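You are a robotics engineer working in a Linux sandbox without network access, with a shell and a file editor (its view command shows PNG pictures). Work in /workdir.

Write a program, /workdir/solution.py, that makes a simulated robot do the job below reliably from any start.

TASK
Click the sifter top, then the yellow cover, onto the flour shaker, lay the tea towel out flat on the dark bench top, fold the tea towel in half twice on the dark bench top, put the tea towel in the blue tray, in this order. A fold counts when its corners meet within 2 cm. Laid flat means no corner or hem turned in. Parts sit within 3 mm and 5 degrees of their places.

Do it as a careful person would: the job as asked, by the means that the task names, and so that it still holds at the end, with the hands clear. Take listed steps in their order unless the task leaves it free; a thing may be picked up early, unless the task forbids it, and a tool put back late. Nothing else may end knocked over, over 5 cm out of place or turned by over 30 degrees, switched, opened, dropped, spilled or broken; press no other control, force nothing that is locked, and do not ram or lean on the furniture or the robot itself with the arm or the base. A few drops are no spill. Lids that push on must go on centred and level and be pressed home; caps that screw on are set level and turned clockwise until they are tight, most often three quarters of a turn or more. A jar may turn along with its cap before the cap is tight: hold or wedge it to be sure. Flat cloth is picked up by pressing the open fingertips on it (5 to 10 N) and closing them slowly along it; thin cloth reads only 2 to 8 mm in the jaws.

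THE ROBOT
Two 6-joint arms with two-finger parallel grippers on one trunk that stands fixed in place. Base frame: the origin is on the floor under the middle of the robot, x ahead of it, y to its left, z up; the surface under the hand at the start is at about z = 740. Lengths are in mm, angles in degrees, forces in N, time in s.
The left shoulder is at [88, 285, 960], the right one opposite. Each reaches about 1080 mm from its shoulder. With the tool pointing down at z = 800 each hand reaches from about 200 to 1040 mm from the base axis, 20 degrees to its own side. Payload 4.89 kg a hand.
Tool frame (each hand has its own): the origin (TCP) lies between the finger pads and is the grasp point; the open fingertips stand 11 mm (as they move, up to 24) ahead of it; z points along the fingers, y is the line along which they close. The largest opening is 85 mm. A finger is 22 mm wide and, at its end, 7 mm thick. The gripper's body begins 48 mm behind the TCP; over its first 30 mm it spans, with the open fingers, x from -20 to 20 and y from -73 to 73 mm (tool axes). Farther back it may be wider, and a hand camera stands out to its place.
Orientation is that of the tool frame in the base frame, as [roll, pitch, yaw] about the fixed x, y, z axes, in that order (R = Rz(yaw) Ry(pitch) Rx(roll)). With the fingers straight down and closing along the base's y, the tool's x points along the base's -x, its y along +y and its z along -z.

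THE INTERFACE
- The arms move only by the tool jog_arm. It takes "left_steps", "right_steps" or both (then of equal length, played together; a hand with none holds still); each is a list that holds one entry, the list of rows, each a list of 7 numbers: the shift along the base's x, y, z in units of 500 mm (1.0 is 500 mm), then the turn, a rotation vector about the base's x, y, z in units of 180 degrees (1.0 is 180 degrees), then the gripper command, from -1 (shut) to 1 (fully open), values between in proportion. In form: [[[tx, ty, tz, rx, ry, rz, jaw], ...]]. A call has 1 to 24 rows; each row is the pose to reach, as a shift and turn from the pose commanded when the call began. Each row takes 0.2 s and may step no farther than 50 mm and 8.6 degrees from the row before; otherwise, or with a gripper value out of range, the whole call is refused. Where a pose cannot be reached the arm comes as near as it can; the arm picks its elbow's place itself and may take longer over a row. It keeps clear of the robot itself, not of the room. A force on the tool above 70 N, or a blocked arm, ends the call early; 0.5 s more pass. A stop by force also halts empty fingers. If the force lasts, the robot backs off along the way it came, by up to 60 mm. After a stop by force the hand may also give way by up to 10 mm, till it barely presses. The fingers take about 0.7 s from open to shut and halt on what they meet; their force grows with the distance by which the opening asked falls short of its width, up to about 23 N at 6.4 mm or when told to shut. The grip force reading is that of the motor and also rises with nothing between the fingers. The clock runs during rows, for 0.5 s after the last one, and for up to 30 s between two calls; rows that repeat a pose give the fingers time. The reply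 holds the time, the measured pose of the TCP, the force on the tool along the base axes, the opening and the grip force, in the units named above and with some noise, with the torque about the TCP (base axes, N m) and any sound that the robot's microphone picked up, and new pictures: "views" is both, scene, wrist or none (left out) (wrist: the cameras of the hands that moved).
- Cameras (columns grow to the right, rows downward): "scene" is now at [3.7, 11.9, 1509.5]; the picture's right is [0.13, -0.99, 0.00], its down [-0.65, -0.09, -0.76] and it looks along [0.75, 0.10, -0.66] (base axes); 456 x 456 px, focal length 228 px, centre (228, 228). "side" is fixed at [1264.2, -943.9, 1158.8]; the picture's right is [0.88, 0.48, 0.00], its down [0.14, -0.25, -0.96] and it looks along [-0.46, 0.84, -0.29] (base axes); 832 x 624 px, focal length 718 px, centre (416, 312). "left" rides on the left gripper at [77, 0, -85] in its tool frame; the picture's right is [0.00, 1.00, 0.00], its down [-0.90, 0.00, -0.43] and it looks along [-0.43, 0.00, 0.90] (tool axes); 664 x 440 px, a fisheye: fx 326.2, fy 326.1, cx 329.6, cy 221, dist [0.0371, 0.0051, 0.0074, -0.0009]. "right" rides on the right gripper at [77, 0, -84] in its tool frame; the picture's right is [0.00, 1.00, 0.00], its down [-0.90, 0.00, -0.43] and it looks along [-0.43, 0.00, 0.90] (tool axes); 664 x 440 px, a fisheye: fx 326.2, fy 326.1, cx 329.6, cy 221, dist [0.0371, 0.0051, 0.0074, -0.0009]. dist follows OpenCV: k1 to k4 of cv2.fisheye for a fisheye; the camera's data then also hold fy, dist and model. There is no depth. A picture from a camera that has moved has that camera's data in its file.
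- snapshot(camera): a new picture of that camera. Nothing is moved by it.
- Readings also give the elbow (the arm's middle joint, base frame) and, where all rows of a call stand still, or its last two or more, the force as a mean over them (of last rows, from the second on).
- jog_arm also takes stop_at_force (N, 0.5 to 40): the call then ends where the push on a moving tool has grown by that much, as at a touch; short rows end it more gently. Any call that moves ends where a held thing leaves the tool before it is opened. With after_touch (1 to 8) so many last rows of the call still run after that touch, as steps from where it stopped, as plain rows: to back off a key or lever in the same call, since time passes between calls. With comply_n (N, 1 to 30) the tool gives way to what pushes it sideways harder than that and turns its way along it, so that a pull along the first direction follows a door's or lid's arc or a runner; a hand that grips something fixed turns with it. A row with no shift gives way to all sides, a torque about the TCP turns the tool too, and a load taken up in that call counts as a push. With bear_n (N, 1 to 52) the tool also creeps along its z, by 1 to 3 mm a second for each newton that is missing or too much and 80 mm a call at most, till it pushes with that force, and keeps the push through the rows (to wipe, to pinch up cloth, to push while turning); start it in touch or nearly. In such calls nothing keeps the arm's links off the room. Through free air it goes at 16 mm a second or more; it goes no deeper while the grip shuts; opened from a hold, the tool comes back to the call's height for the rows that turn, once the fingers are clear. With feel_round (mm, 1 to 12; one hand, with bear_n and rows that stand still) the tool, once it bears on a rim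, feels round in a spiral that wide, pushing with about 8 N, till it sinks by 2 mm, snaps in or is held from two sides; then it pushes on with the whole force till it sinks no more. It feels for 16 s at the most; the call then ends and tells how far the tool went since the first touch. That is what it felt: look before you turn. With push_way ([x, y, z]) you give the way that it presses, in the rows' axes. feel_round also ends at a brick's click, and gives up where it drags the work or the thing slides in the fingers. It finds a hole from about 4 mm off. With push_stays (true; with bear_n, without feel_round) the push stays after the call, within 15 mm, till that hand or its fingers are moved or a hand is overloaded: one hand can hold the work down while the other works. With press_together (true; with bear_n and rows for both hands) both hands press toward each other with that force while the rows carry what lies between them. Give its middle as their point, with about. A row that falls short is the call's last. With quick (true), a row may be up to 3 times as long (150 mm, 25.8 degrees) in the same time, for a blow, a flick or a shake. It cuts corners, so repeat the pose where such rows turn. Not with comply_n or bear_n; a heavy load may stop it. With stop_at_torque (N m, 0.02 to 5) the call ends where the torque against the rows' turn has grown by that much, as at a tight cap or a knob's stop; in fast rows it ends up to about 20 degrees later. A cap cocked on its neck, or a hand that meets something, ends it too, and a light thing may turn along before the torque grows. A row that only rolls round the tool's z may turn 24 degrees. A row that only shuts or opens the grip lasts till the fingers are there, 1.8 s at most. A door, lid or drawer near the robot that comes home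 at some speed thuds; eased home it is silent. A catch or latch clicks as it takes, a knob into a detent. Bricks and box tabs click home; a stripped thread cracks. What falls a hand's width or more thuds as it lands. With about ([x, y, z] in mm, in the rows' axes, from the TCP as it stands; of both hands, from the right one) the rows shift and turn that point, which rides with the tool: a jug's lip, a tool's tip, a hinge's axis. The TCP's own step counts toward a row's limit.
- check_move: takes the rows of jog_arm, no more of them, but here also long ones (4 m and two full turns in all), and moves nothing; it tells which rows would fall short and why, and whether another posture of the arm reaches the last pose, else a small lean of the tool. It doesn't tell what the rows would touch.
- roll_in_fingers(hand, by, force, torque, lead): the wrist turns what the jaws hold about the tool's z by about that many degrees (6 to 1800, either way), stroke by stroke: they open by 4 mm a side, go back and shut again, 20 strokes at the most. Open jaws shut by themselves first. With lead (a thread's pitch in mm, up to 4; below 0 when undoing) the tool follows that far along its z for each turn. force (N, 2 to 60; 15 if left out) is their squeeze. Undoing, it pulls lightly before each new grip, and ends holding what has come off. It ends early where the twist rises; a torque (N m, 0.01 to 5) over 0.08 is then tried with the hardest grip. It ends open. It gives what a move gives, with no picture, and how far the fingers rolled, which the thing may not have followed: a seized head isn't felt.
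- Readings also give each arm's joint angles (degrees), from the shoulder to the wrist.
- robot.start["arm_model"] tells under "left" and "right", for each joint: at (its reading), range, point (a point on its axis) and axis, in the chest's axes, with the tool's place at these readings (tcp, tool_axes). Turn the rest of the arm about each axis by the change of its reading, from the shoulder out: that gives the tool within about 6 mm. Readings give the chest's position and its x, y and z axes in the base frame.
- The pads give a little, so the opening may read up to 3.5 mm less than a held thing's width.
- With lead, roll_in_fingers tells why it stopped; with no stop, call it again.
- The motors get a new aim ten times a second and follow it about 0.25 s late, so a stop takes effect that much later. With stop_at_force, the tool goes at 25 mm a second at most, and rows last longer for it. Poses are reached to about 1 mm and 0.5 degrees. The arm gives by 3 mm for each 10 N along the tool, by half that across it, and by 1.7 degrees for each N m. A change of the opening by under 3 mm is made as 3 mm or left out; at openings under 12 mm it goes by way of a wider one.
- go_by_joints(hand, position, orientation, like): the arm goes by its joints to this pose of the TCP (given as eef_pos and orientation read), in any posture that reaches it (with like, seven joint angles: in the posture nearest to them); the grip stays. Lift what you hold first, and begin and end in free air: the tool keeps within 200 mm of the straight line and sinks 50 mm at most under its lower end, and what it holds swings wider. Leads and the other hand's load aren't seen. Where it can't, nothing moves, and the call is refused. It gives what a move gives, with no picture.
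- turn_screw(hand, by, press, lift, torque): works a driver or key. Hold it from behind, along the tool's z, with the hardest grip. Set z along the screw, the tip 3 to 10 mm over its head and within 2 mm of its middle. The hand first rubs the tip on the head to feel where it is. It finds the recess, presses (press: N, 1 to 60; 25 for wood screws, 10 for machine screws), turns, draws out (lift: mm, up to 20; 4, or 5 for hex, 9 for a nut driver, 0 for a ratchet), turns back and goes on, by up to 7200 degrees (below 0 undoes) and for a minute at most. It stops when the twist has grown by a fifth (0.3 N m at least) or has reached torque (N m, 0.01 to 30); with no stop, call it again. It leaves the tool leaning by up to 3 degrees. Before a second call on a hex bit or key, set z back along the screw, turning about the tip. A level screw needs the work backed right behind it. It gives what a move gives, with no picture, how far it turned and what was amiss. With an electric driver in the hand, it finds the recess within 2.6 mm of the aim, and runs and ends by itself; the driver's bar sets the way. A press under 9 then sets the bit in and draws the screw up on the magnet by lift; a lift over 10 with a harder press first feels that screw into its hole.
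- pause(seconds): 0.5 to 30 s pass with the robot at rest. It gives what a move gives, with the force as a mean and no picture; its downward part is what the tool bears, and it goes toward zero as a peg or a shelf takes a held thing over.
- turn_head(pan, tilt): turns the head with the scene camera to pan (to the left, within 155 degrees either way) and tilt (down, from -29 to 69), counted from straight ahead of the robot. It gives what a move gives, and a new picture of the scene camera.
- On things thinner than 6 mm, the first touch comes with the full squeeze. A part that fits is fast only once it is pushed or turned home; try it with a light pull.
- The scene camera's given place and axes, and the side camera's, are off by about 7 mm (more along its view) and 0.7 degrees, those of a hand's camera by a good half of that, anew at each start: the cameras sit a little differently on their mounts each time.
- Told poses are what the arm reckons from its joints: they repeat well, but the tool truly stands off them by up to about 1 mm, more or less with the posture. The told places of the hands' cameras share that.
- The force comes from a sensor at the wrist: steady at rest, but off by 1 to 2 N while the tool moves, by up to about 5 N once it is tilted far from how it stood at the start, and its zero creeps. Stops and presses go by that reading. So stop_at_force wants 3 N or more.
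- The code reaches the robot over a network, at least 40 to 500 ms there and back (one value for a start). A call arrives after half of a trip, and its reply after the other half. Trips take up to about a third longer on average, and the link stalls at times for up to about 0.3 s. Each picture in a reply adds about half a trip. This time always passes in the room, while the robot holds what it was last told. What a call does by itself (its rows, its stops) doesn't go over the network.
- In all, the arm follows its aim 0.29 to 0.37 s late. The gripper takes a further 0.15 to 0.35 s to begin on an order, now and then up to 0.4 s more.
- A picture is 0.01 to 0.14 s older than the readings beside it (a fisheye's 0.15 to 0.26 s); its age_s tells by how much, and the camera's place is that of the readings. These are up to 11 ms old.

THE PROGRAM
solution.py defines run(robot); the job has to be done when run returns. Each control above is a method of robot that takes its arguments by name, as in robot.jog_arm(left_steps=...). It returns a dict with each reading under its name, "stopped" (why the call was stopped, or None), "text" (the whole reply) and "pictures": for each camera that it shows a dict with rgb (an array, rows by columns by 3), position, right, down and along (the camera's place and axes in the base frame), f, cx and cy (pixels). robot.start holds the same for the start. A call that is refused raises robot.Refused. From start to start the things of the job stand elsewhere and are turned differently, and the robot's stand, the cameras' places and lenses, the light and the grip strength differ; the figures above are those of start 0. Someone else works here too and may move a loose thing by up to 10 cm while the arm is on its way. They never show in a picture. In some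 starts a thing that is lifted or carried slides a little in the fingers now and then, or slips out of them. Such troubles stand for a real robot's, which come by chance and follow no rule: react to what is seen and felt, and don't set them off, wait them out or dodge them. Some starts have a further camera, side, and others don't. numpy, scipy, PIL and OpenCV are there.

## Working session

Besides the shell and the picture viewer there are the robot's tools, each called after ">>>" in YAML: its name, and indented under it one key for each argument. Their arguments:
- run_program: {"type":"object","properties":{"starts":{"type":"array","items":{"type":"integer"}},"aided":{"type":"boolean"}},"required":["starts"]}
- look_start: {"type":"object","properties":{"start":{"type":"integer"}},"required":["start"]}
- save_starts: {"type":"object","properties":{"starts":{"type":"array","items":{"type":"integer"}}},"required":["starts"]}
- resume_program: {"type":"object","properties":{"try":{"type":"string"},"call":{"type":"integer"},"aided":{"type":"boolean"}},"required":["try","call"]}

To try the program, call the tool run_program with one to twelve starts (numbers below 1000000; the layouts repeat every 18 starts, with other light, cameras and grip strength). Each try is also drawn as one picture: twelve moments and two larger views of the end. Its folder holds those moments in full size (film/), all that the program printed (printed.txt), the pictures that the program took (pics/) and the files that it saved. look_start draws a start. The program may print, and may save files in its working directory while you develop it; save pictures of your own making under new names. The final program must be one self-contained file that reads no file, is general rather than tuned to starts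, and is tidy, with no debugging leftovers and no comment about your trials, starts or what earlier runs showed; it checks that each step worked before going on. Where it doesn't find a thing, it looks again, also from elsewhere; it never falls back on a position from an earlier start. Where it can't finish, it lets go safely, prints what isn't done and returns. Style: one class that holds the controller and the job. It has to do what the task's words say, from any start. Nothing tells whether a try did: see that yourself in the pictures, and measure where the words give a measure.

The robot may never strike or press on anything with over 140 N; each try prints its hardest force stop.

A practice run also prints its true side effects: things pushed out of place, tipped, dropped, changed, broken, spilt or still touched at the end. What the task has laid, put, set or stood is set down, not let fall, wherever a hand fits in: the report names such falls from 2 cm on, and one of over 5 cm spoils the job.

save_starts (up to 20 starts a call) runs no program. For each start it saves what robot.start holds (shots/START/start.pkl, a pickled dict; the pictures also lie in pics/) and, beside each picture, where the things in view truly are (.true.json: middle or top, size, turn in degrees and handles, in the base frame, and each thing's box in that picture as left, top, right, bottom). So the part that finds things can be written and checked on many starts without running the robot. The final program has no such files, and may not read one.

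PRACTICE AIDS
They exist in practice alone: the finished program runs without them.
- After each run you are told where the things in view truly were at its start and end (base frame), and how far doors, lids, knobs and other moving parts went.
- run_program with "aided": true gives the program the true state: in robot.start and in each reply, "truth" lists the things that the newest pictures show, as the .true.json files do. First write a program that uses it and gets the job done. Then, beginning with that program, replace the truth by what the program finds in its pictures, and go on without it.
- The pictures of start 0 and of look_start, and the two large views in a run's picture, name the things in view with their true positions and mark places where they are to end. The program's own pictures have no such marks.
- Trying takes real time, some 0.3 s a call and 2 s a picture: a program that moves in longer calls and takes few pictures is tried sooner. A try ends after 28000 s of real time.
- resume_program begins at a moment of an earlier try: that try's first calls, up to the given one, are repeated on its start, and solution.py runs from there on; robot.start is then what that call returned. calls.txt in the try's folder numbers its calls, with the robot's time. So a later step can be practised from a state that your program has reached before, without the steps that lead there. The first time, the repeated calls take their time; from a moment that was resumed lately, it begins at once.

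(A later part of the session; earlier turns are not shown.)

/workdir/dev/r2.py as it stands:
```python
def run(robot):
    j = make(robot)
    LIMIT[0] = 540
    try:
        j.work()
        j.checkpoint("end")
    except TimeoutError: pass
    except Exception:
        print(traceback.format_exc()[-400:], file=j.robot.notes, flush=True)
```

View /workdir/tmp/b.png

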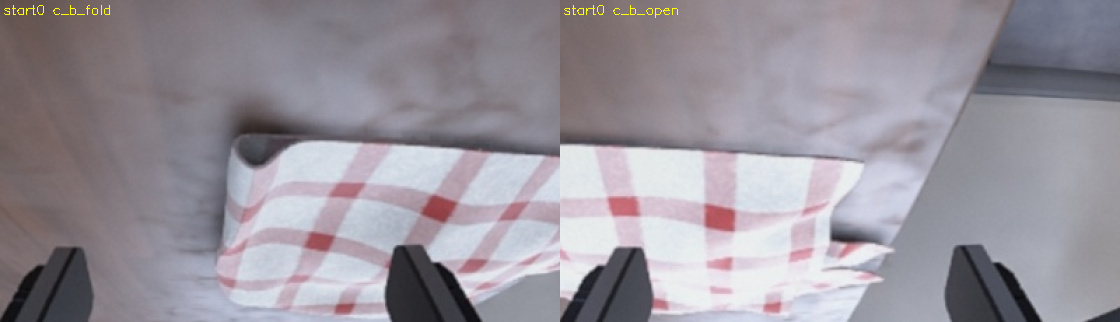

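```bash
cd /workdir/dev; wc -l p0_head.py p1_motion.py p2_vision.py p3_lids.py p4_towel.py p5_job.py devwrap.py r2.py; cat p0_head.py p1_motion.py
```

```text
  257 p0_head.py
  148 p1_motion.py
  150 p2_vision.py
  186 p3_lids.py
  351 p4_towel.py
   42 p5_job.py
   78 devwrap.py
    9 r2.py
 1221 total
"""Cap the flour shaker, then lay out, fold and put away the tea towel.

Lengths are in mm, angles in degrees, forces in N, all in the robot's base frame.
"""
import itertools

import cv2
import numpy as np
from scipy.optimize import least_squares
from scipy.spatial.transform import Rotation

LEFT, RIGHT = HANDS = ("left", "right")
SIDE = {LEFT: 1, RIGHT: -1}
NEAR, FAR = 1, -1           # the towel's long hems, by the way along x that leads from them into the cloth
UP = np.array([0.0, 0.0, 1.0])
OPEN = 85.0                 # widest opening of the jaws
REACH_OF_TIPS = 24.0        # shut fingertips ahead of the TCP
BENCH_Z = 740.0
SILL_Z = 1045.0             # top of the window sill along the bench's left end
TRAY_HEIGHT = 30.0

# Round parts: size, and the brightness profile (radius, weight) across the edge of the top face.
PARTS = {
    "shaker": dict(height=88.0, radius=27.5, edge=((23.0, -0.5), (24.8, 1.0), (26.8, -0.5))),
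    "sifter": dict(height=22.0, radius=30.0, edge=((21.3, 0.5), (23.2, -1.0), (25.2, 0.5))),
    "cover": dict(height=14.0, radius=27.5, edge=((26.0, 1.0), (28.4, -1.0))),
}
SEATED_TOP = {"sifter": 102.0, "cover": 108.0}  # height of the shaker with this lid clicked on
TOWEL_SHORT, TOWEL_LONG = 315.0, 428.0
# Outline of the towel, flat and folded once and twice: bounds of its depth and width, largest misfit of a quadrangle.
NEAT_SHAPES = (((305, 325), (423, 445), 9), ((147, 166), (420, 448), 14), ((202, 228), (146, 170), 14))
FOLD_WIDTH = 40.0
ONE_LAYER = 2.65            # a ridge of a single layer reads less than this in the jaws
SPLAY = {LEFT: 30.0, RIGHT: 6.0}                # how far the hands lean apart for the second fold


def heading(degrees):
    """Level unit vector that points so many degrees to the left of straight ahead."""
    return np.array([np.cos(np.radians(degrees)), np.sin(np.radians(degrees)), 0.0])


def bearing(vector):
    return float(np.degrees(np.arctan2(vector[1], vector[0])))


def unit(vector):
    return np.asarray(vector, float) / max(np.linalg.norm(vector), 1e-9)


def at(point, height):
    """The point so high over the bench."""
    return np.array([point[0], point[1], BENCH_Z + height])


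def fingers_down(yaw=0.0, lean=0.0, toward=None):
    """Tool pointing down, its camera looking along `yaw`, its tips leaning `toward` a bearing."""
    axis = np.cross(heading(yaw if toward is None else toward), UP)
    return Rotation.from_rotvec(np.radians(lean) * axis) * Rotation.from_euler("xyz", [180, 0, 180 + yaw], degrees=True)


def tip_reach(opening):
    """The fingertips swing back as the jaws open."""
    return REACH_OF_TIPS - 0.9 * (57.0 - np.sqrt(57.0 ** 2 - (opening / 2 - 4.6) ** 2))


def hand_spheres(opening):
    """Fingers, knuckles, body, camera and plug of a hand as rows of x, y, z, radius in tool axes."""
    pairs = [(opening / 2 + 4, tip_reach(opening) - 10, 12), (opening / 2 + 10, -20, 18), (50, -62, 24)]
    return np.array([(0, side * y, z, r) for y, z, r in pairs for side in (-1, 1)]
                    + [(0, 0, -90, 42), (0, 0, -140, 45), (84, 0, -90, 24), (-52, 0, -105, 28)])


def camera_axes(picture):
    return np.array([picture["right"], picture["down"], picture["along"]], float)


def fisheye_gain(picture, angle):
    return 1 + sum(k * angle ** (2 * n + 2) for n, k in enumerate(picture["dist"]))


def to_pixels(picture, points):
    """Where points show in a hand camera's picture."""
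    local = (np.asarray(points) - picture["position"]) @ camera_axes(picture).T
    radius = np.maximum(np.hypot(local[..., 0], local[..., 1]), 1e-6)
    angle = np.arctan2(radius, local[..., 2])
    scale = angle * fisheye_gain(picture, angle) / radius
    return np.stack([picture["cx"] + picture["f"] * scale * local[..., 0],
                     picture["cy"] + picture["fy"] * scale * local[..., 1]], -1)


def to_plane(picture, pixels, z):
    """Where the rays through pixels of a hand camera meet the level plane at z."""
    offset = (pixels - [picture["cx"], picture["cy"]]) / [picture["f"], picture["fy"]]
    radius = angle = np.maximum(np.linalg.norm(offset, axis=1), 1e-9)
    for _ in range(6):
        angle = radius / fisheye_gain(picture, angle)
    rays = np.c_[offset * (np.sin(angle) / radius)[:, None], np.cos(angle)] @ camera_axes(picture)
    return picture["position"] + rays * ((z - picture["position"][2]) / rays[:, 2:])


def remounted(picture, error):
    """The picture with its camera shifted (mm) and turned (mrad) in its own axes."""
    axes = camera_axes(picture)
    right, down, along = Rotation.from_rotvec(error[3:] / 1000).as_matrix() @ axes
    return dict(picture, position=picture["position"] + error[:3] @ axes, right=right, down=down, along=along)


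def clear_of_fingers(picture, position, rotation, opening, loaded=False):
    """Mask of the pixels that show the room, not the hand, its load or the lens's dark corners."""
    rows, columns = picture["rgb"].shape[:2]
    clear = cv2.circle(np.zeros((rows, columns), np.uint8), (columns // 2, rows // 2), 350, 1, -1)
    clear[:2] = clear[-55:] = clear[:, :3] = clear[:, -3:] = 0
    half, tip = opening / 2, tip_reach(opening) + 3
    profile = [(half - 3, tip), (half + 13, tip), (half + 36, -24), (80, -52), (10, -52), (half - 5, -25)]
    shapes = [[(x, side * y, z) for x in (-14, 14) for y, z in profile] for side in (-1, 1)]
    if loaded:
        shapes.append([(x, y, z) for x in (-33, 33) for y in (-half, half) for z in (tip + 6, -8)])
    for shape in shapes:
        pixels = to_pixels(picture, position + rotation.apply(shape))
        cv2.fillConvexPoly(clear, cv2.convexHull(pixels.astype(np.int32)), 0)
    return clear


def plan_view(picture, box, height=0.0, step=1.0):
    """Log colours of the plane so high over the bench (rows along x, columns along y), and where it is in view."""
    x, y = np.meshgrid(np.arange(box[0], box[1], step), np.arange(box[2], box[3], step), indexing="ij")
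    pixels = to_pixels(picture, np.stack([x, y, np.full_like(x, BENCH_Z + height)], -1)).astype(np.float32)
    u, v = pixels[..., 0], pixels[..., 1]
    colours = cv2.remap(np.log(picture["rgb"].astype(np.float32) + 5), u, v, cv2.INTER_LINEAR)
    return colours, cv2.remap(picture["clear"], u, v, cv2.INTER_NEAREST) > 0


def disc(radius):
    return cv2.getStructuringElement(cv2.MORPH_ELLIPSE, (2 * int(radius) + 1,) * 2)


def disc_mean(image, radius):
    kernel = disc(radius).astype(np.float32)
    return cv2.filter2D(image.astype(np.float32), -1, kernel / kernel.sum())


def outlines(mask):
    """Outer contours of a plan view's mask as arrays of row, column; the largest first."""
    found = cv2.findContours(mask.astype(np.uint8), cv2.RETR_EXTERNAL, cv2.CHAIN_APPROX_NONE)[0]
    return [c[:, 0, ::-1].astype(np.float32) for c in sorted(found, key=cv2.contourArea, reverse=True)]


def tip_of(outline, outward):
    """The outline's point farthest along a direction, and the directions of the two edges that leave it."""
    index = (outline @ outward[:2]).argmax()
    ring = np.roll(outline, -index, axis=0) - outline[index]
    return outline[index], *(unit(way[(np.linalg.norm(way, axis=1) > 45).argmax()]) for way in (ring, ring[::-1]))


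def spot_on_cloth(outline, corner, along, inward, margin=15.0):
    """The place nearest to a corner, a finger's width inside its hem, that has cloth all round it."""
    contour = outline.astype(np.float32)
    spots = [(a + abs(25 - b) / 2, corner + a * along + b * inward) for a in range(18, 90, 4) for b in range(1, 50, 4)]
    return min(spots, key=lambda spot: spot[0] + 10 * max(0, margin - cv2.pointPolygonTest(contour, spot[1], True)))[1]


def quadrangle(outline):
    """Corners of the four straight sides that fit an outline, anticlockwise from near right, and its largest misfit."""
    box = cv2.boxPoints(cv2.minAreaRect(outline.astype(np.float32))).astype(float)
    middle = box.mean(0)
    box = box[np.argsort([bearing(corner - middle) for corner in box])]
    normals, offsets = [], []
    for start, end in zip(box, np.roll(box, -1, axis=0)):
        along, inward = unit(end - start), middle - (start + end) / 2
        share = (outline - start) @ along / np.linalg.norm(end - start)
        side = outline[(np.abs(share - 0.5) < 0.4) & ((outline - start) @ inward < 0.6 * inward @ inward)]
        dx, dy, x, y = cv2.fitLine(side.astype(np.float32), cv2.DIST_HUBER, 0, 0.01, 0.01).ravel() \
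            if len(side) > 10 else (*along, *start)
        normals.append([-dy, dx])
        offsets.append(dx * y - dy * x)
    corners = np.array([np.linalg.lstsq([normals[i - 1], normals[i]], [offsets[i - 1], offsets[i]], rcond=None)[0]
                        for i in range(4)])
    border = np.linspace(corners, np.roll(corners, -1, axis=0), 30).reshape(-1, 2)
    return corners, np.linalg.norm(border[:, None] - outline, axis=2).min(1).max()


def side_lengths(corners):
    """Of the right, far, left and near side."""
    return np.linalg.norm(np.roll(corners, -1, axis=0) - corners, axis=1)


def times_folded(corners, misfit):
    """0 for a towel that lies flat, 1 or 2 for one neatly folded so often, else None."""
    deep, wide = side_lengths(corners).reshape(2, 2).T
    for folds, (depth, width, most_misfit) in enumerate(NEAT_SHAPES):
        if depth[0] < min(deep) and max(deep) < depth[1] and width[0] < min(wide) and max(wide) < width[1] \
                and misfit < most_misfit:
            return folds
    return None


def is_spread(corners):
    deep, wide = side_lengths(corners).reshape(2, 2).T
    return min(deep) > TOWEL_SHORT - 45 and max(abs(wide - TOWEL_LONG)) < 35


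def flawed_far_only(outline, corners):
    """Whether the towel lies spread with its near corners out, but with a far corner or the far hem turned in."""
    gaps = np.linalg.norm(corners[:, None] - outline, axis=2).min(1)
    return is_spread(corners) and max(gaps[[0, 3]]) < 9 and (max(gaps[1:3]) > 9 or min(side_lengths(corners)) < TOWEL_SHORT - 10)


def weave_slant(picture, start, end, inward):
    """By how many degrees the checks just inside a line run askew to it."""
    along = np.linspace(start, end, int(np.linalg.norm(end - start) / 1.5))
    points = along[len(along) // 8:-len(along) // 8, None] + np.arange(8, 60, 1.5)[:, None] * inward
    pixels = to_pixels(picture, np.insert(points, 2, BENCH_Z + 3, axis=-1)).astype(np.float32)
    colours = cv2.remap(np.log(picture["rgb"].astype(np.float32) + 5), pixels[..., 0], pixels[..., 1], cv2.INTER_LINEAR)
    down, right = np.gradient(cv2.GaussianBlur(colours[..., 0] - colours[..., 1], (0, 0), 1.2))
    slope = (down + 1j * right)[3:-3, 3:-3]
    turns = [np.angle((part ** 4 / (np.abs(part) ** 3 + 1e-9)).sum(), deg=True) / 4 for part in np.array_split(slope, 3)]
    return 0.6 * np.abs(turns).mean() + 0.4 * np.ptp(turns)


def long_hems(picture, outline):
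    """Long hems that lie on top and run across the bench, each as (flaw, right end, left end, way into the cloth)."""
    hull = cv2.approxPolyDP(cv2.convexHull(outline.astype(np.float32)), 5, True)[:, 0].astype(float)
    hems = []
    for right, left in itertools.permutations(hull, 2):
        length, along = np.linalg.norm(left - right), unit(left - right)
        inward = np.array([along[1], -along[0]])
        inward *= np.sign(inward @ (outline.mean(0) - right))
        depths = (outline - right) @ inward
        if TOWEL_LONG - 85 < length < TOWEL_LONG + 20 and along[1] > 0.55 and depths.max() > 215 and depths.min() > -135:
            slant = weave_slant(picture, right, left, inward)
            if slant < 11:
                hems.append((slant + abs(length - TOWEL_LONG) / 12, right, left, inward))
    return hems


class Job:
    """The controller and the job. A step that goes wrong raises RuntimeError and is tried afresh."""

    def __init__(self, robot):
        self.robot = robot
        self.now = robot.start
        self.model = robot.start["arm_model"]
        self.aim = {hand: self.pose(hand) for hand in HANDS}
        self.jaw = {hand: OPEN for hand in HANDS}
        self.held = {}                                  # hand -> least opening while it has its load
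        self.mount_error = {hand: np.zeros(6) for hand in HANDS}
        self.front = self.left_end = None               # the bench's edges
        self.tray = None                                # corners of the tray's rim
        self.places = {}                                # part -> where it was last seen
        self.lids_on = []
        self.snaps = 0                                  # heard since the last lid was picked up
        self.in_hand = None                             # the part that the left hand took last
        self.taken_from = None                          # its place then, and the TCP's offset from its foot
        self.shaker_home = None                         # set while the shaker stands aside
        self.folds = None                               # how often the towel is folded since it lay flat
        self.lays = []                                  # hems by which it was laid since it was shaken out

    # ---------------------------------------------------------------- motion

    def pose(self, hand):
        return (np.array(self.now[hand + "_eef_pos"], float),
                Rotation.from_euler("xyz", self.now[hand + "_orientation"], degrees=True))

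    def shoulder(self, hand):
        return np.add(self.model[hand]["point"][0], self.robot.start["chest position"])

    def opening(self, hand):
        return self.now[hand + "_gripper_width"]

    def play(self, rows, **options):
        """Run rows of (position, rotation, opening) for each hand; True unless the robot stopped early."""
        count = max(map(len, rows.values()))
        for first in range(0, count, 24):
            chunk = {hand: [way[min(i, len(way) - 1)] for i in range(first, min(first + 24, count))]
                     for hand, way in rows.items()}
            steps = {}
            for hand, way in chunk.items():
                origin, turn = self.aim[hand]
                steps[hand + "_steps"] = [[[*map(float, (p - origin) / 500),
                                            *map(float, (r * turn.inv()).as_rotvec() / np.pi),
                                            float(np.clip(2 * jaw / OPEN - 1, -1, 1))] for p, r, jaw in way]]
            self.now = self.robot.jog_arm(**steps, **options)
            stopped = self.now["stopped"]
            self.snaps += any(line.startswith("heard") and "snap" in line for line in self.now["text"].splitlines())
            for hand, way in chunk.items():
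                position, rotation, self.jaw[hand] = way[-1]
                true_position, true_rotation = self.pose(hand)
                arrived = (np.linalg.norm(true_position - position) < 8
                           and (true_rotation * rotation.inv()).magnitude() < 0.06)
                keep = arrived and not stopped and "bear_n" not in options
                self.aim[hand] = (position, rotation) if keep else (true_position, true_rotation)
            for hand, least in list(self.held.items()):
                if self.opening(hand) < least:
                    del self.held[hand]
                    raise RuntimeError(f"the {hand} hand lost its load")
            if stopped:
                if "stop_at_force" not in options:
                    raise RuntimeError(stopped)
                return False
        return True

    def move(self, ways, step=45.0, rest=0, **options):
        """Lead each hand through its waypoints (position, rotation, opening); what is left out stays."""
        ways = {hand: way if isinstance(way, list) else [way] for hand, way in ways.items()}
        last = {hand: (*self.aim[hand], self.jaw[hand]) for hand in ways}
        rows = {hand: [] for hand in ways}
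        for index in range(max(map(len, ways.values()))):
            goal, count = {}, 1
            for hand, way in ways.items():
                given = (*way[min(index, len(way) - 1)], None, None)
                position, rotation, jaw = (old if new is None else new for old, new in zip(last[hand], given))
                goal[hand] = (np.asarray(position, float), rotation, jaw)
                count = max(count, np.linalg.norm(position - last[hand][0]) / step,
                            np.degrees((rotation * last[hand][1].inv()).magnitude()) / 8.3)
            count = int(np.ceil(count))
            for hand in ways:
                (p0, r0, _), (p1, r1, jaw) = last[hand], goal[hand]
                turn = (r1 * r0.inv()).as_rotvec()
                rows[hand] += [(p0 + (p1 - p0) * i / count, Rotation.from_rotvec(turn * i / count) * r0, jaw)
                               for i in range(1, count + 1)]
            last = goal
        finished = self.play({hand: way + way[-1:] * rest for hand, way in rows.items()}, **options)
        if finished and rest and not options:
            self.aim.update({hand: self.pose(hand) for hand in ways})
        return finished

    def travel(self, goals, height=0.0, rest=1):
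        """Go to the goals by way of at least this height over the bench; if an arm falls short, on an inner way."""
        for inward in (0, 60):
            ways = {}
            for hand, (position, rotation, *jaw) in goals.items():
                here = self.aim[hand][0]
                ways[hand] = [(at(here + inward * unit(self.shoulder(hand) - here), max(height, here[2] - BENCH_Z)),),
                              (at(position, max(height, position[2] - BENCH_Z)), rotation, *jaw), (position,)]
            self.move(ways, rest=rest)
            if all(np.linalg.norm(self.aim[hand][0] - goal[0]) < 10 for hand, goal in goals.items()):
                return
        raise RuntimeError("an arm fell short of its goal")

    def set_jaws(self, openings, **options):
        """Step each hand's jaws through the openings and wait until they stand still."""
        self.play({hand: [(*self.aim[hand], jaw) for jaw in steps] for hand, steps in openings.items()}, **options)
        for _ in range(4):
            moving = [hand for hand in openings if self.opening(hand) > self.jaw[hand] + 4
                      and self.now[hand + "_grasp_force"] < 12 or self.opening(hand) < self.jaw[hand] - 6]
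            if not moving:
                break
            self.play({hand: [(*self.aim[hand], self.jaw[hand])] for hand in moving})

    def let_go(self, openings):
        for hand in openings:
            self.held.pop(hand, None)
        self.set_jaws({hand: [jaw] for hand, jaw in openings.items()})

    def joints_for(self, hand, position, rotation):
        """Places of the arm's joints with the tool at this pose, or None if it is out of easy reach."""
        model = self.model[hand]
        limits = np.array(model["range"], float).T + [[8], [-8]]
        limits[:, 2] = 0
        chest = np.array(self.robot.start["chest position"])
        angles = np.array(model["at"], float)
        for _ in range(30):
            turn, shift, points, axes = np.eye(3), np.zeros(3), [], []
            for point, axis, change in zip(model["point"], model["axis"], np.radians(angles - model["at"])):
                points.append(turn @ point + shift)
                axes.append(turn @ axis)
                swing = cv2.Rodrigues(axes[-1] * change)[0]
                turn, shift = swing @ turn, swing @ (shift - points[-1]) + points[-1]
            tcp, tool = turn @ model["tcp"] + shift, turn @ np.transpose(model["tool_axes"])
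            miss = np.r_[position - chest - tcp, 300 * Rotation.from_matrix(rotation.as_matrix() @ tool.T).as_rotvec()]
            if np.linalg.norm(miss) < 1:
                return np.array(points) + chest
            jacobian = np.vstack([np.cross(axes, tcp - np.array(points)).T, 300 * np.transpose(axes)])
            change = np.degrees(jacobian.T @ np.linalg.solve(jacobian @ jacobian.T + 25 * np.eye(6), miss))
            angles = np.clip(angles + change * min(1, 25 / np.abs(change).max()), *limits)
        return None

    def reaches(self, hand, position, rotation):
        """Whether the arm gets there with its elbow and wrist clear of the window sill."""
        joints = self.joints_for(hand, position, rotation)
        return joints is not None and all(y < self.left_end - 76 or z > SILL_Z + 70 for _, y, z in joints[3:])

    def leaning_to_reach(self, hand, position, yaw, least=0.0, toward=None, ahead=0.0, splay=0.0):
        """The most upright tool that gets a point so far ahead of its TCP there; it leans outward by default."""
        if toward is None:
            toward = bearing(position - self.shoulder(hand))
        for lean in np.arange(least, 69, 4):
            rotation = fingers_down(yaw, lean, toward) * Rotation.from_euler("y", -splay, degrees=True)
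            tcp = position - rotation.apply([0, 0, ahead])
            if self.reaches(hand, tcp, rotation) and self.reaches(hand, at(tcp, max(tcp[2] - BENCH_Z, 110) + 20), rotation):
                return rotation
        raise RuntimeError(f"{np.round(position)} is out of the {hand} hand's reach")

    def clearance(self, position, rotation, opening, ignore=()):
        """Least gap between the hand at this pose and the round parts."""
        spheres = hand_spheres(opening)
        centres = position + rotation.apply(spheres[:, :3])
        gaps = [100.0]
        for name, place in self.places.items():
            if name not in ignore:
                beside = np.linalg.norm(centres[:, :2] - place[:2], axis=1) - 30
                above = centres[:, 2] - BENCH_Z - self.height_of(name)
                gaps.append((np.hypot(np.maximum(beside, 0), np.maximum(above, 0)) - spheres[:, 3]).min())
        return min(gaps)
```

```bash
cd /workdir/dev; cat p4_towel.py
```

```text
    # ---------------------------------------------------------------- handling cloth

    def towel_side(self):
        """Where the right side of the spread towel is to lie: clear of the tray and within both arms' reach."""
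        return max(self.tray[:, 1].max() + 28, -70.0)

    def left_rest(self):
        return at((self.front + 120, self.towel_side() + 500), 300), fingers_down(-30), OPEN

    def look_at_towel(self, height=1.0):
        """A picture from above through the left hand's camera, and the towel's outline in it."""
        self.move({RIGHT: self.right_rest()})
        for dx, dy in ((0, 0), (60, 150), (-40, -120), (100, 0)):
            goal = at((self.front + 190 + dx, self.towel_side() + 250 + dy), 400)
            self.travel({LEFT: (goal, self.leaning_to_reach(LEFT, goal, 0), OPEN)}, 130)
            picture = self.picture(LEFT)
            outline = self.find_towel(picture, height)
            if outline is not None:
                return picture, outline
        raise RuntimeError("the towel is not to be seen")

    def tips(self, hand):
        return self.aim[hand][0] + self.aim[hand][1].apply([0, 0, REACH_OF_TIPS])

    def tips_at(self, hand, point, yaw, least=0.0, toward=None, splay=0.0):
        """Pose of the hand, as upright as its reach allows, with the shut fingertips at a point."""
        rotation = self.leaning_to_reach(hand, point, yaw, least, toward, REACH_OF_TIPS, splay)
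        return point - rotation.apply([0, 0, REACH_OF_TIPS]), rotation

    def touch_down(self, goals, force, offsets=None):
        """Bring the fingertips to poses just over the cloth, from above or from offsets, and let them bear on it."""
        self.travel({hand: (position + (offsets[hand] if offsets else 35 * UP), *rest)
                     for hand, (position, *rest) in goals.items()}, 110, rest=0)
        self.move({hand: (goal[0],) for hand, goal in goals.items()}, step=25, rest=1)
        self.move({hand: (None,) for hand in goals}, rest=3, bear_n=force)

    def pinching_pose(self, hand, point, ridge, width):
        """Both fingertips level at a point, closing across the ridge or, if that is out of reach, another way."""
        middle = -60 if hand == LEFT else 60
        for turn, lean in itertools.product((0, 20, -20, 90, 45, -45), (0, 6, -6, 12, -12, 18, -18, 25, -25, 32, -32, 38, -38)):
            rotation = fingers_down(middle + (bearing(ridge) + turn - middle + 90) % 180 - 90, lean)
            position = point + 11 * abs(np.sin(np.radians(lean))) * UP - rotation.apply([0, 0, tip_reach(width)])
            if all(self.reaches(hand, position + lift * UP, rotation) for lift in (0, 95)):
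                return position, rotation, width
        raise RuntimeError(f"the towel is out of the {hand} hand's reach")

    def slide_fingers(self, goals, shares, force):
        """Take the jaws through shares of their openings while the fingertips bear on the cloth."""
        # A hair's shift in each row keeps the fingers moving steadily instead of halting at every step.
        self.play({hand: [(self.aim[hand][0] + [0.2 * (i % 2), 0, 0], rotation, width * share) for i, share in enumerate(shares, 1)]
                   for hand, (_, rotation, width) in goals.items()}, bear_n=force)

    def pinch(self, goals, forces=(7,), good=None):
        """Press each hand's open fingertips on the cloth at (position, rotation, opening) and close them along it.

        While the catch is not good, spread it out again and try the next force.
        """
        self.touch_down(goals, forces[0])
        for force, after in zip(forces, (*forces[1:], None)):
            self.slide_fingers(goals, np.arange(5, -3, -1).clip(0) / 6, force)
            self.move({hand: [(self.aim[hand][0] + lift * UP,) for lift in (0.5, 1, 2, 4, 7)] for hand in goals})
            self.grip(list(goals))
            if after is None or good():
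                break
            self.note("again")
            self.move({hand: (self.aim[hand][0] - 7 * UP,) for hand in goals}, step=4)
            self.held = {hand: least for hand, least in self.held.items() if hand not in goals}
            self.slide_fingers(goals, np.arange(1, 7).clip(0, 4) / 3.2, force)
            self.move({hand: (self.aim[hand][0] + 15 * UP,) for hand in goals}, stop_at_force=30)
            self.move(goals, rest=2, stop_at_force=30)
            self.move({hand: (None,) for hand in goals}, rest=3, bear_n=after)
        self.move({hand: (self.aim[hand][0] + 10 * UP,) for hand in goals}, step=8)

    def grip(self, hands):
        """Shut the jaws firmly on cloth. Having halted on a fold that then gave way, they need a fresh order."""
        if any(self.jaw[hand] for hand in hands):
            self.set_jaws({hand: [0] for hand in hands})
        for _ in range(2):
            slack = [hand for hand in hands if self.now[hand + "_grasp_force"] < 14]
            if slack:
                self.note("slack", *[(self.opening(h) * 10, self.now[h + "_grasp_force"]) for h in slack])
                self.set_jaws({hand: [3.3, 0, 0] for hand in slack})
        self.note("pinch", *[(self.opening(h) * 10, self.now[h + "_grasp_force"]) for h in hands])
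        self.held.update({hand: 0.6 for hand in hands if self.opening(hand) > 0.9})
        if not all(hand in self.held for hand in hands):
            raise RuntimeError("the jaws caught no cloth")

    def pinch_at(self, spots, ridge, width, *more):
        self.pinch({hand: self.pinching_pose(hand, at(spot, 8), ridge, width) for hand, spot in spots.items()}, *more)

    def pinch_tip(self, hand, outline, outward, forces):
        """Pinch the top layer of the end that sticks out: a pointed end across, a flat corner along a hem."""
        tip, *edges = tip_of(outline, outward)
        spot, ridge, width = tip + 30 * unit(sum(edges)), sum(edges), 32.0
        if edges[0] @ edges[1] < 0.45:
            ridge, other = sorted(edges, key=lambda edge: edge @ outward[:2])
            spot, width = spot_on_cloth(outline, tip, ridge, unit(other - (other @ ridge) * ridge)), 40.0
        self.pinch_at({hand: spot}, ridge, width, forces, lambda: self.opening(hand) < ONE_LAYER + 0.4)

    def lead(self, sides, path, step=30.0, rest=0):
        """Lead the fingertips, closing along x, through (x, height, least lean), each hand at its own y."""
        yaws = {hand: 90 if self.aim[hand][1].apply([1, 0, 0])[1] < 0 else -90 for hand in sides}
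        splays = {hand: 0 for hand in sides}
        if 0 < np.ptp(list(sides.values())) < 200:
            splays = {hand: -SIDE[hand] * np.sign(yaws[hand]) * (SPLAY[hand] if yaws[LEFT] > 0 else 12) for hand in sides}
        self.move({hand: [self.tips_at(hand, at((x, y), height), yaws[hand], lean, 0, splays[hand])
                          for x, height, lean in path] for hand, y in sides.items()}, step=step, rest=rest)

    def hang(self, sides, x, length, lean=0):
        """Lift the cloth clear of the bench and let it come to rest hanging at x."""
        self.move({hand: (at(self.aim[hand][0], max(self.aim[hand][0][2] - BENCH_Z, 100)),) for hand in sides})
        self.lead(sides, [((x + self.aim[RIGHT][0][0]) / 2, length + 35, lean), (x, length + 35, lean)], rest=4)
        self.shot("hang")

    def lay_down(self, sides, length, end, drag, lean=40):
        """Lay the held cloth down toward the robot, so that its free end trails flat behind the fingertips."""
        self.hang(sides, end + length + drag, length, 15)
        self.lead(sides, [(end + length + drag - 10, length + 5, 20), (end + 40, 40, lean), (end, 12, lean)], step=22)
        self.shot("down")

    def lay_away(self, sides, length, end, lean, back=0.0):
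        """Draw the held cloth in over the bench's edge, which turns out its hanging corners, and lay it down."""
        self.hang(sides, self.front - 30, length)
        last = [(end + back, 42, lean)] if back else [(end - 30, 40, 0.7 * lean)]
        self.lead(sides, [(self.front - 30, length - 80, 0), (self.front + 0.45 * length, 0.3 * length + 20, 0),
                          *last, (end, 12, lean)], step=25)
        self.shot("away")

    def release(self, hands, back=30.0):
        """Open the jaws, draw them off the cloth and rise."""
        self.let_go({hand: 30 for hand in hands})
        self.move({hand: [(self.aim[hand][0] + [-back, 0, height],) for height in (15, 100)] for hand in hands})

    # ---------------------------------------------------------------- spreading the towel

    def trail(self):
        """Let the towel hang from the left hand and draw it out in a line; gives its outline and direction."""
        side = self.towel_side()
        top, end = at((self.front + 230, side + 10), 550), at((self.front + 45, self.left_end - 165), 36)
        rise = at(0.5 * (self.aim[LEFT][0] + top), 480)
        hanging = self.leaning_to_reach(LEFT, top, -70, least=30)
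        self.move({LEFT: [(at(self.aim[LEFT][0], 200),), (rise, hanging), (top,)]}, rest=3)
        self.move({LEFT: [(at(0.25 * top + 0.75 * end, 120), fingers_down(-75)), (end,)]}, step=35)
        view = at((self.front + 150, side + 130), 290)
        self.move({RIGHT: (view, self.leaning_to_reach(RIGHT, view, 10))}, rest=1)
        outline = self.find_towel(self.picture(RIGHT), 5.0)
        if outline is None:
            raise RuntimeError("the trailed towel is not to be seen")
        return outline, unit((top - end)[:2])

    def shake_out(self, outline):
        """The lowest point of a hanging towel is a corner. Held by two such, it drapes with a long hem on top."""
        middle, shoulder = outline.mean(0), self.shoulder(LEFT)[:2]
        outward = unit(max(outline, key=lambda point: np.linalg.norm(point - middle) + 0.3 * point[1]
                           - 3 * max(0, np.linalg.norm(point - shoulder) - 880)) - middle)
        for least in (440, 365, 0):
            self.pinch_tip(LEFT, outline, outward, (6,) if least == 440 else (6, 4))
            outline, outward = self.trail()
            length = np.linalg.norm(tip_of(outline, outward)[0] - self.aim[LEFT][0][:2])
            self.note("trail", length)
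            if length > least:
                break
            self.move({RIGHT: self.right_rest()})
            self.release([LEFT], 0)
        self.pinch_tip(RIGHT, outline, outward, (6, 4))
        span = max(self.stretch(485 - np.linalg.norm((self.tips(LEFT) - self.tips(RIGHT))[:2])) - 8, 260)
        side = self.towel_side() + 30
        self.lay_down({RIGHT: side, LEFT: side + span}, 280, self.front + 40, 70, lean=15)
        self.release(HANDS, 0)

    def stretch(self, slack):
        """Draw the hands apart by so much, or until the cloth between them is taut; gives their distance."""
        self.move({hand: (self.aim[hand][0] + 25 * UP,) for hand in HANDS})
        along = unit((self.tips(LEFT) - self.tips(RIGHT)) * [1, 1, 0])
        taut = slack > 8 and not self.move({hand: (self.aim[hand][0] + side * slack / 2 * along,)
                                            for hand, side in SIDE.items()}, step=2, stop_at_force=3.5)
        if taut:
            self.move({hand: (self.aim[hand][0] - 3 * side * along,) for hand, side in SIDE.items()})
        self.note("stretch", slack, str(taut), np.linalg.norm((self.tips(LEFT) - self.tips(RIGHT))[:2]))
        return np.linalg.norm((self.tips(LEFT) - self.tips(RIGHT))[:2]) + (max(slack, -5) if slack <= 8 else 0)

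    def lay_by_hem(self, outline, right, left, inward):
        """Take the towel by the ends of a long hem and lay it out afresh, the same face up."""
        along = unit(left - right)
        spots = {RIGHT: spot_on_cloth(outline, right, along, inward), LEFT: spot_on_cloth(outline, left, -along, inward)}
        self.pinch_at(spots, along, 44.0)
        span = self.stretch(TOWEL_LONG - 6 - np.linalg.norm(left - right))
        sides = {hand: self.towel_side() + (TOWEL_LONG + side * span) / 2 for hand, side in SIDE.items()}
        if inward[0] > 0:
            self.lay_down(sides, 285, self.front + 25, 70, lean=25)
            self.release(HANDS, 20)
        else:
            self.lay_away(sides, 285, self.front + 365, lean=28, back=15)
            self.release(HANDS, -10)
            self.draw_flat()

    def draw_flat(self):
        """Press the near corners flat and slide the towel by them toward the bench's edge; that draws its far hem out."""
        _, outline = self.look_at_towel()
        right, *_, left = quadrangle(outline)[0]
        self.note("laid", np.linalg.norm(left - right))
        if abs(np.linalg.norm(left - right) - TOWEL_LONG) > 25:
            return
        corners = {RIGHT: right, LEFT: left}
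        spots = {hand: min(outline, key=lambda point: np.linalg.norm(point - corners[hand])) + [10, -12 * side]
                 for hand, side in SIDE.items()}
        self.touch_down({hand: (*self.tips_at(hand, at(spots[hand], 6), -90 * side), 0) for hand, side in SIDE.items()},
                        7, {hand: [0, -20 * side, 20] for hand, side in SIDE.items()})
        self.move({hand: (self.aim[hand][0] + [self.front + 20 - corners[hand][0], 2 * side, 0],)
                   for hand, side in SIDE.items()}, step=12)
        self.move({hand: (self.aim[hand][0] + 60 * UP,) for hand in HANDS})

    def turn_round(self, corners):
        """Twirl the spread towel half round under two fingertips and lay it out by what was its near hem."""
        start, roomy = corners.mean(0), np.array([self.front + 200, self.tray[:, 1].max() + 280])
        ways = {hand: [(*self.tips_at(hand, at(start + (roomy - start) * min(1, turn / 30), 6) + 115 * side * heading(180 - turn),
                                      90 - turn), 0) for turn in range(0, 197, 7)] for hand, side in SIDE.items()}
        self.touch_down({hand: way[0] for hand, way in ways.items()}, 5)
        self.move({hand: [(position + (self.aim[hand][0] - way[0][0]) * UP, *rest) for position, *rest in way[1:]]
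                   for hand, way in ways.items()}, bear_n=5)
        self.move({hand: (self.aim[hand][0] + 60 * UP,) for hand in HANDS})
        _, outline = self.look_at_towel()
        _, right, left, _ = quadrangle(outline)[0]
        self.note("turned", np.linalg.norm(left - right))
        self.lay_by_hem(outline, right, left, heading(bearing(left - right) + 90)[:2])

    # ---------------------------------------------------------------- folding the towel

    def fold_once(self, corners):
        """Lift the towel by both ends of its long middle line and lay it down doubled."""
        right, left = corners[:2].mean(0), corners[2:].mean(0)
        along, span = unit(left - right), np.linalg.norm(left - right) - 36
        self.pinch_at({RIGHT: right + 18 * along, LEFT: left - 18 * along}, along, 44.0)
        middle = self.towel_side() + TOWEL_LONG / 2
        self.lay_away({RIGHT: middle - span / 2, LEFT: middle + span / 2}, 140, self.front + 165, 15)
        self.release(HANDS, -10)

    def fold_again(self, corners):
        """Lift both layers of the strip by the ends of its short middle line, swing it round and lay it down doubled."""
        near, far = corners[[0, 3]].mean(0), corners[1:3].mean(0)
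        middle, across, goals = (near + far) / 2, unit(far - near), {}
        for hand, spot in ((RIGHT, near + 15 * across), (LEFT, far - 15 * across)):
            rotation = fingers_down(bearing(across), -SIDE[hand] * SPLAY[hand])
            goals[hand] = (at(spot, 9 + SPLAY[hand] / 5) - rotation.apply([0, 0, tip_reach(FOLD_WIDTH)]), rotation, FOLD_WIDTH)
        self.pinch(goals, (10, 13, 16), lambda: self.opening(RIGHT) > ONE_LAYER)
        span = np.linalg.norm((self.tips(LEFT) - self.tips(RIGHT))[:2])
        stages = [(110, bearing(across))] + [(235, yaw) for yaw in np.linspace(bearing(across), 90, 9)]
        self.move({hand: [self.tips_at(hand, at(middle, height) + side * span / 2 * heading(yaw), yaw, splay=-side * SPLAY[hand])
                          for height, yaw in stages] for hand, side in SIDE.items()}, step=25)
        self.lay_away({hand: self.towel_side() + 120 + side * span / 2 for hand, side in SIDE.items()}, 205, self.front + 225, 15)
        self.release(HANDS, 0)

    def take_open_end(self, corners):
        """Slide the folded towel's open end out over the bench's edge and take all its layers by their faces."""
        spots = {RIGHT: corners[0] + [0, 15], LEFT: corners[3] - [0, 17]}
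        self.touch_down({hand: (*self.tips_at(hand, at(spot + [62, 0], 9), -90 * SIDE[hand], splay=12), 0)
                         for hand, spot in spots.items()}, 6)
        self.move({hand: [(self.aim[hand][0] + [self.front - 36 - spot[0], 0, lift],) for lift in (0, 0, 70)]
                   for hand, spot in spots.items()}, step=18)
        ways = {}
        for hand, (_, y) in spots.items():
            rotation = fingers_down(-90 * SIDE[hand], 62, 0) * Rotation.from_euler("y", -12, degrees=True)
            lower_tip = rotation.apply([0, -34 * SIDE[hand], tip_reach(68)])
            ways[hand] = [(at((self.front + dx, y), height) - lower_tip, rotation, 68)
                          for dx, height in ((-50, 10), (-35, -30), (-7, -33), (-7, -23), (-16, -3), (-8, 2))]
        self.travel({hand: way[0] for hand, way in ways.items()}, 110, rest=0)
        self.move({hand: way[1:3] for hand, way in ways.items()}, step=15, rest=1)
        self.move({hand: way[3:] for hand, way in ways.items()}, step=8, rest=1)
        self.grip(HANDS)
        return {hand: spot[1] for hand, spot in spots.items()}

    def put_in_tray(self, corners):
        """Carry the folded towel by its open end and lay it down in the tray."""
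        if not self.find_tray(self.picture(RIGHT)):
            self.search_tray()
        sides = self.take_open_end(corners)
        self.lead(sides, [(self.front + 25, 75, 55), (self.front + 80, 160, 35), (self.front + 150, 255, 20)], step=22)
        x, y = self.tray.mean(0)
        sides = {hand: y + side * np.ptp(list(sides.values())) / 2 for hand, side in SIDE.items()}
        self.lead(sides, [(x + 60, 260, 20), (x + 120, 255, 20)], step=25, rest=4)
        self.lead(sides, [(x + 115, 200, 25), (x - 35, 50, 32), (x - 70, 20, 32)], step=22)
        self.release(HANDS)
        self.move({LEFT: self.left_rest(), RIGHT: self.right_rest()}, rest=1)
        outline = self.find_towel(self.picture(RIGHT), 10.0)
        if outline is None or any(cv2.pointPolygonTest(np.float32(self.tray), point, True) < -5 for point in outline):
            raise RuntimeError("the towel is not inside the tray")
        corners, misfit = quadrangle(outline)
        self.note("tray", side_lengths(corners), misfit)
        return times_folded(corners, misfit) == 2

    def fetch_back(self, outline):
        """Bring a towel that lies in or on the tray back to the bench."""
        inner = max(outline[::5], key=lambda point: point[1] - abs(point[0] - self.tray[:, 0].mean()))
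        spot = np.clip(outline.mean(0) + 0.5 * (inner - outline.mean(0)), self.tray.min(0) + 70, self.tray.max(0) - 70)
        self.move({LEFT: self.left_rest()})
        self.pinch({RIGHT: self.pinching_pose(RIGHT, at(spot, 14), heading(90), 50.0)})
        self.put_down()

    def put_down(self):
        """Lift whatever cloth the hands hold over the middle of the bench and lower it there in a heap."""
        shift = max(0, self.towel_side() + 130 - min(self.tips(hand)[1] for hand in self.held))
        self.move({hand: (at(self.aim[hand][0], max(self.aim[hand][0][2] - BENCH_Z, 200)),) for hand in self.held})
        self.lead({hand: self.tips(hand)[1] for hand in self.held}, [(self.front + 150, 430, 0)])
        self.lead({hand: self.tips(hand)[1] + shift for hand in self.held}, [(self.front + 200, 430, 0), (self.front + 230, 30, 0)])
        self.release(list(self.held), 0)

    def hands_off(self):
        """Get rid of any cloth gently and take the hands away."""
        if any(self.tips(hand)[2] > BENCH_Z + 70 or self.tips(hand)[0] < self.front + 10 for hand in self.held):
            idle = {hand: self.left_rest() if hand == LEFT else self.right_rest() for hand in HANDS if hand not in self.held}
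            if idle:
                self.travel(idle, 150)
            self.put_down()
        self.let_go({hand: max(40, self.jaw[hand]) for hand in HANDS})
        self.move({hand: (at(self.aim[hand][0], max(150, self.aim[hand][0][2] - BENCH_Z)),) for hand in HANDS})

    def work_on_towel(self):
        """Look at the towel and take the one step that its shape calls for; True once it lies folded in the tray."""
        picture, outline = self.look_at_towel(1.0 + 2.5 * (0 if self.folds is None else self.folds + 1))
        corners, misfit = quadrangle(outline)
        shape = times_folded(corners, misfit)
        self.note("look", str(shape), side_lengths(corners), misfit)
        in_order = shape == 0 or self.folds is not None and shape in (self.folds, self.folds + 1)
        self.folds = shape if in_order else None
        hems = long_hems(picture, outline)
        if outline[:, 1].mean() < self.tray[:, 1].max():
            self.fetch_back(outline)
        elif self.folds == 0:
            self.checkpoint("flat")
            self.lays = []
            self.fold_once(corners)
        elif self.folds == 1:
            self.checkpoint("f1")
            self.fold_again(corners)
        elif self.folds == 2:
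            self.checkpoint("f2")
            return self.put_in_tray(corners)
        elif len(self.lays) < 6 and flawed_far_only(outline, corners):
            self.lays.append(FAR)
            self.turn_round(corners)
        elif len(self.lays) < 6 and hems:
            liked = NEAR if self.lays[-1:] == [FAR] and not is_spread(corners) else FAR
            flaw, right, left, inward = min(hems, key=lambda hem: hem[0] - 3 * liked * np.sign(hem[3][0]))
            self.lays.append(np.sign(inward[0]))
            self.note("hem", flaw, self.lays[-1])
            self.lay_by_hem(outline, right, left, inward)
        else:
            self.lays = []
            self.shake_out(outline)
        return False
```

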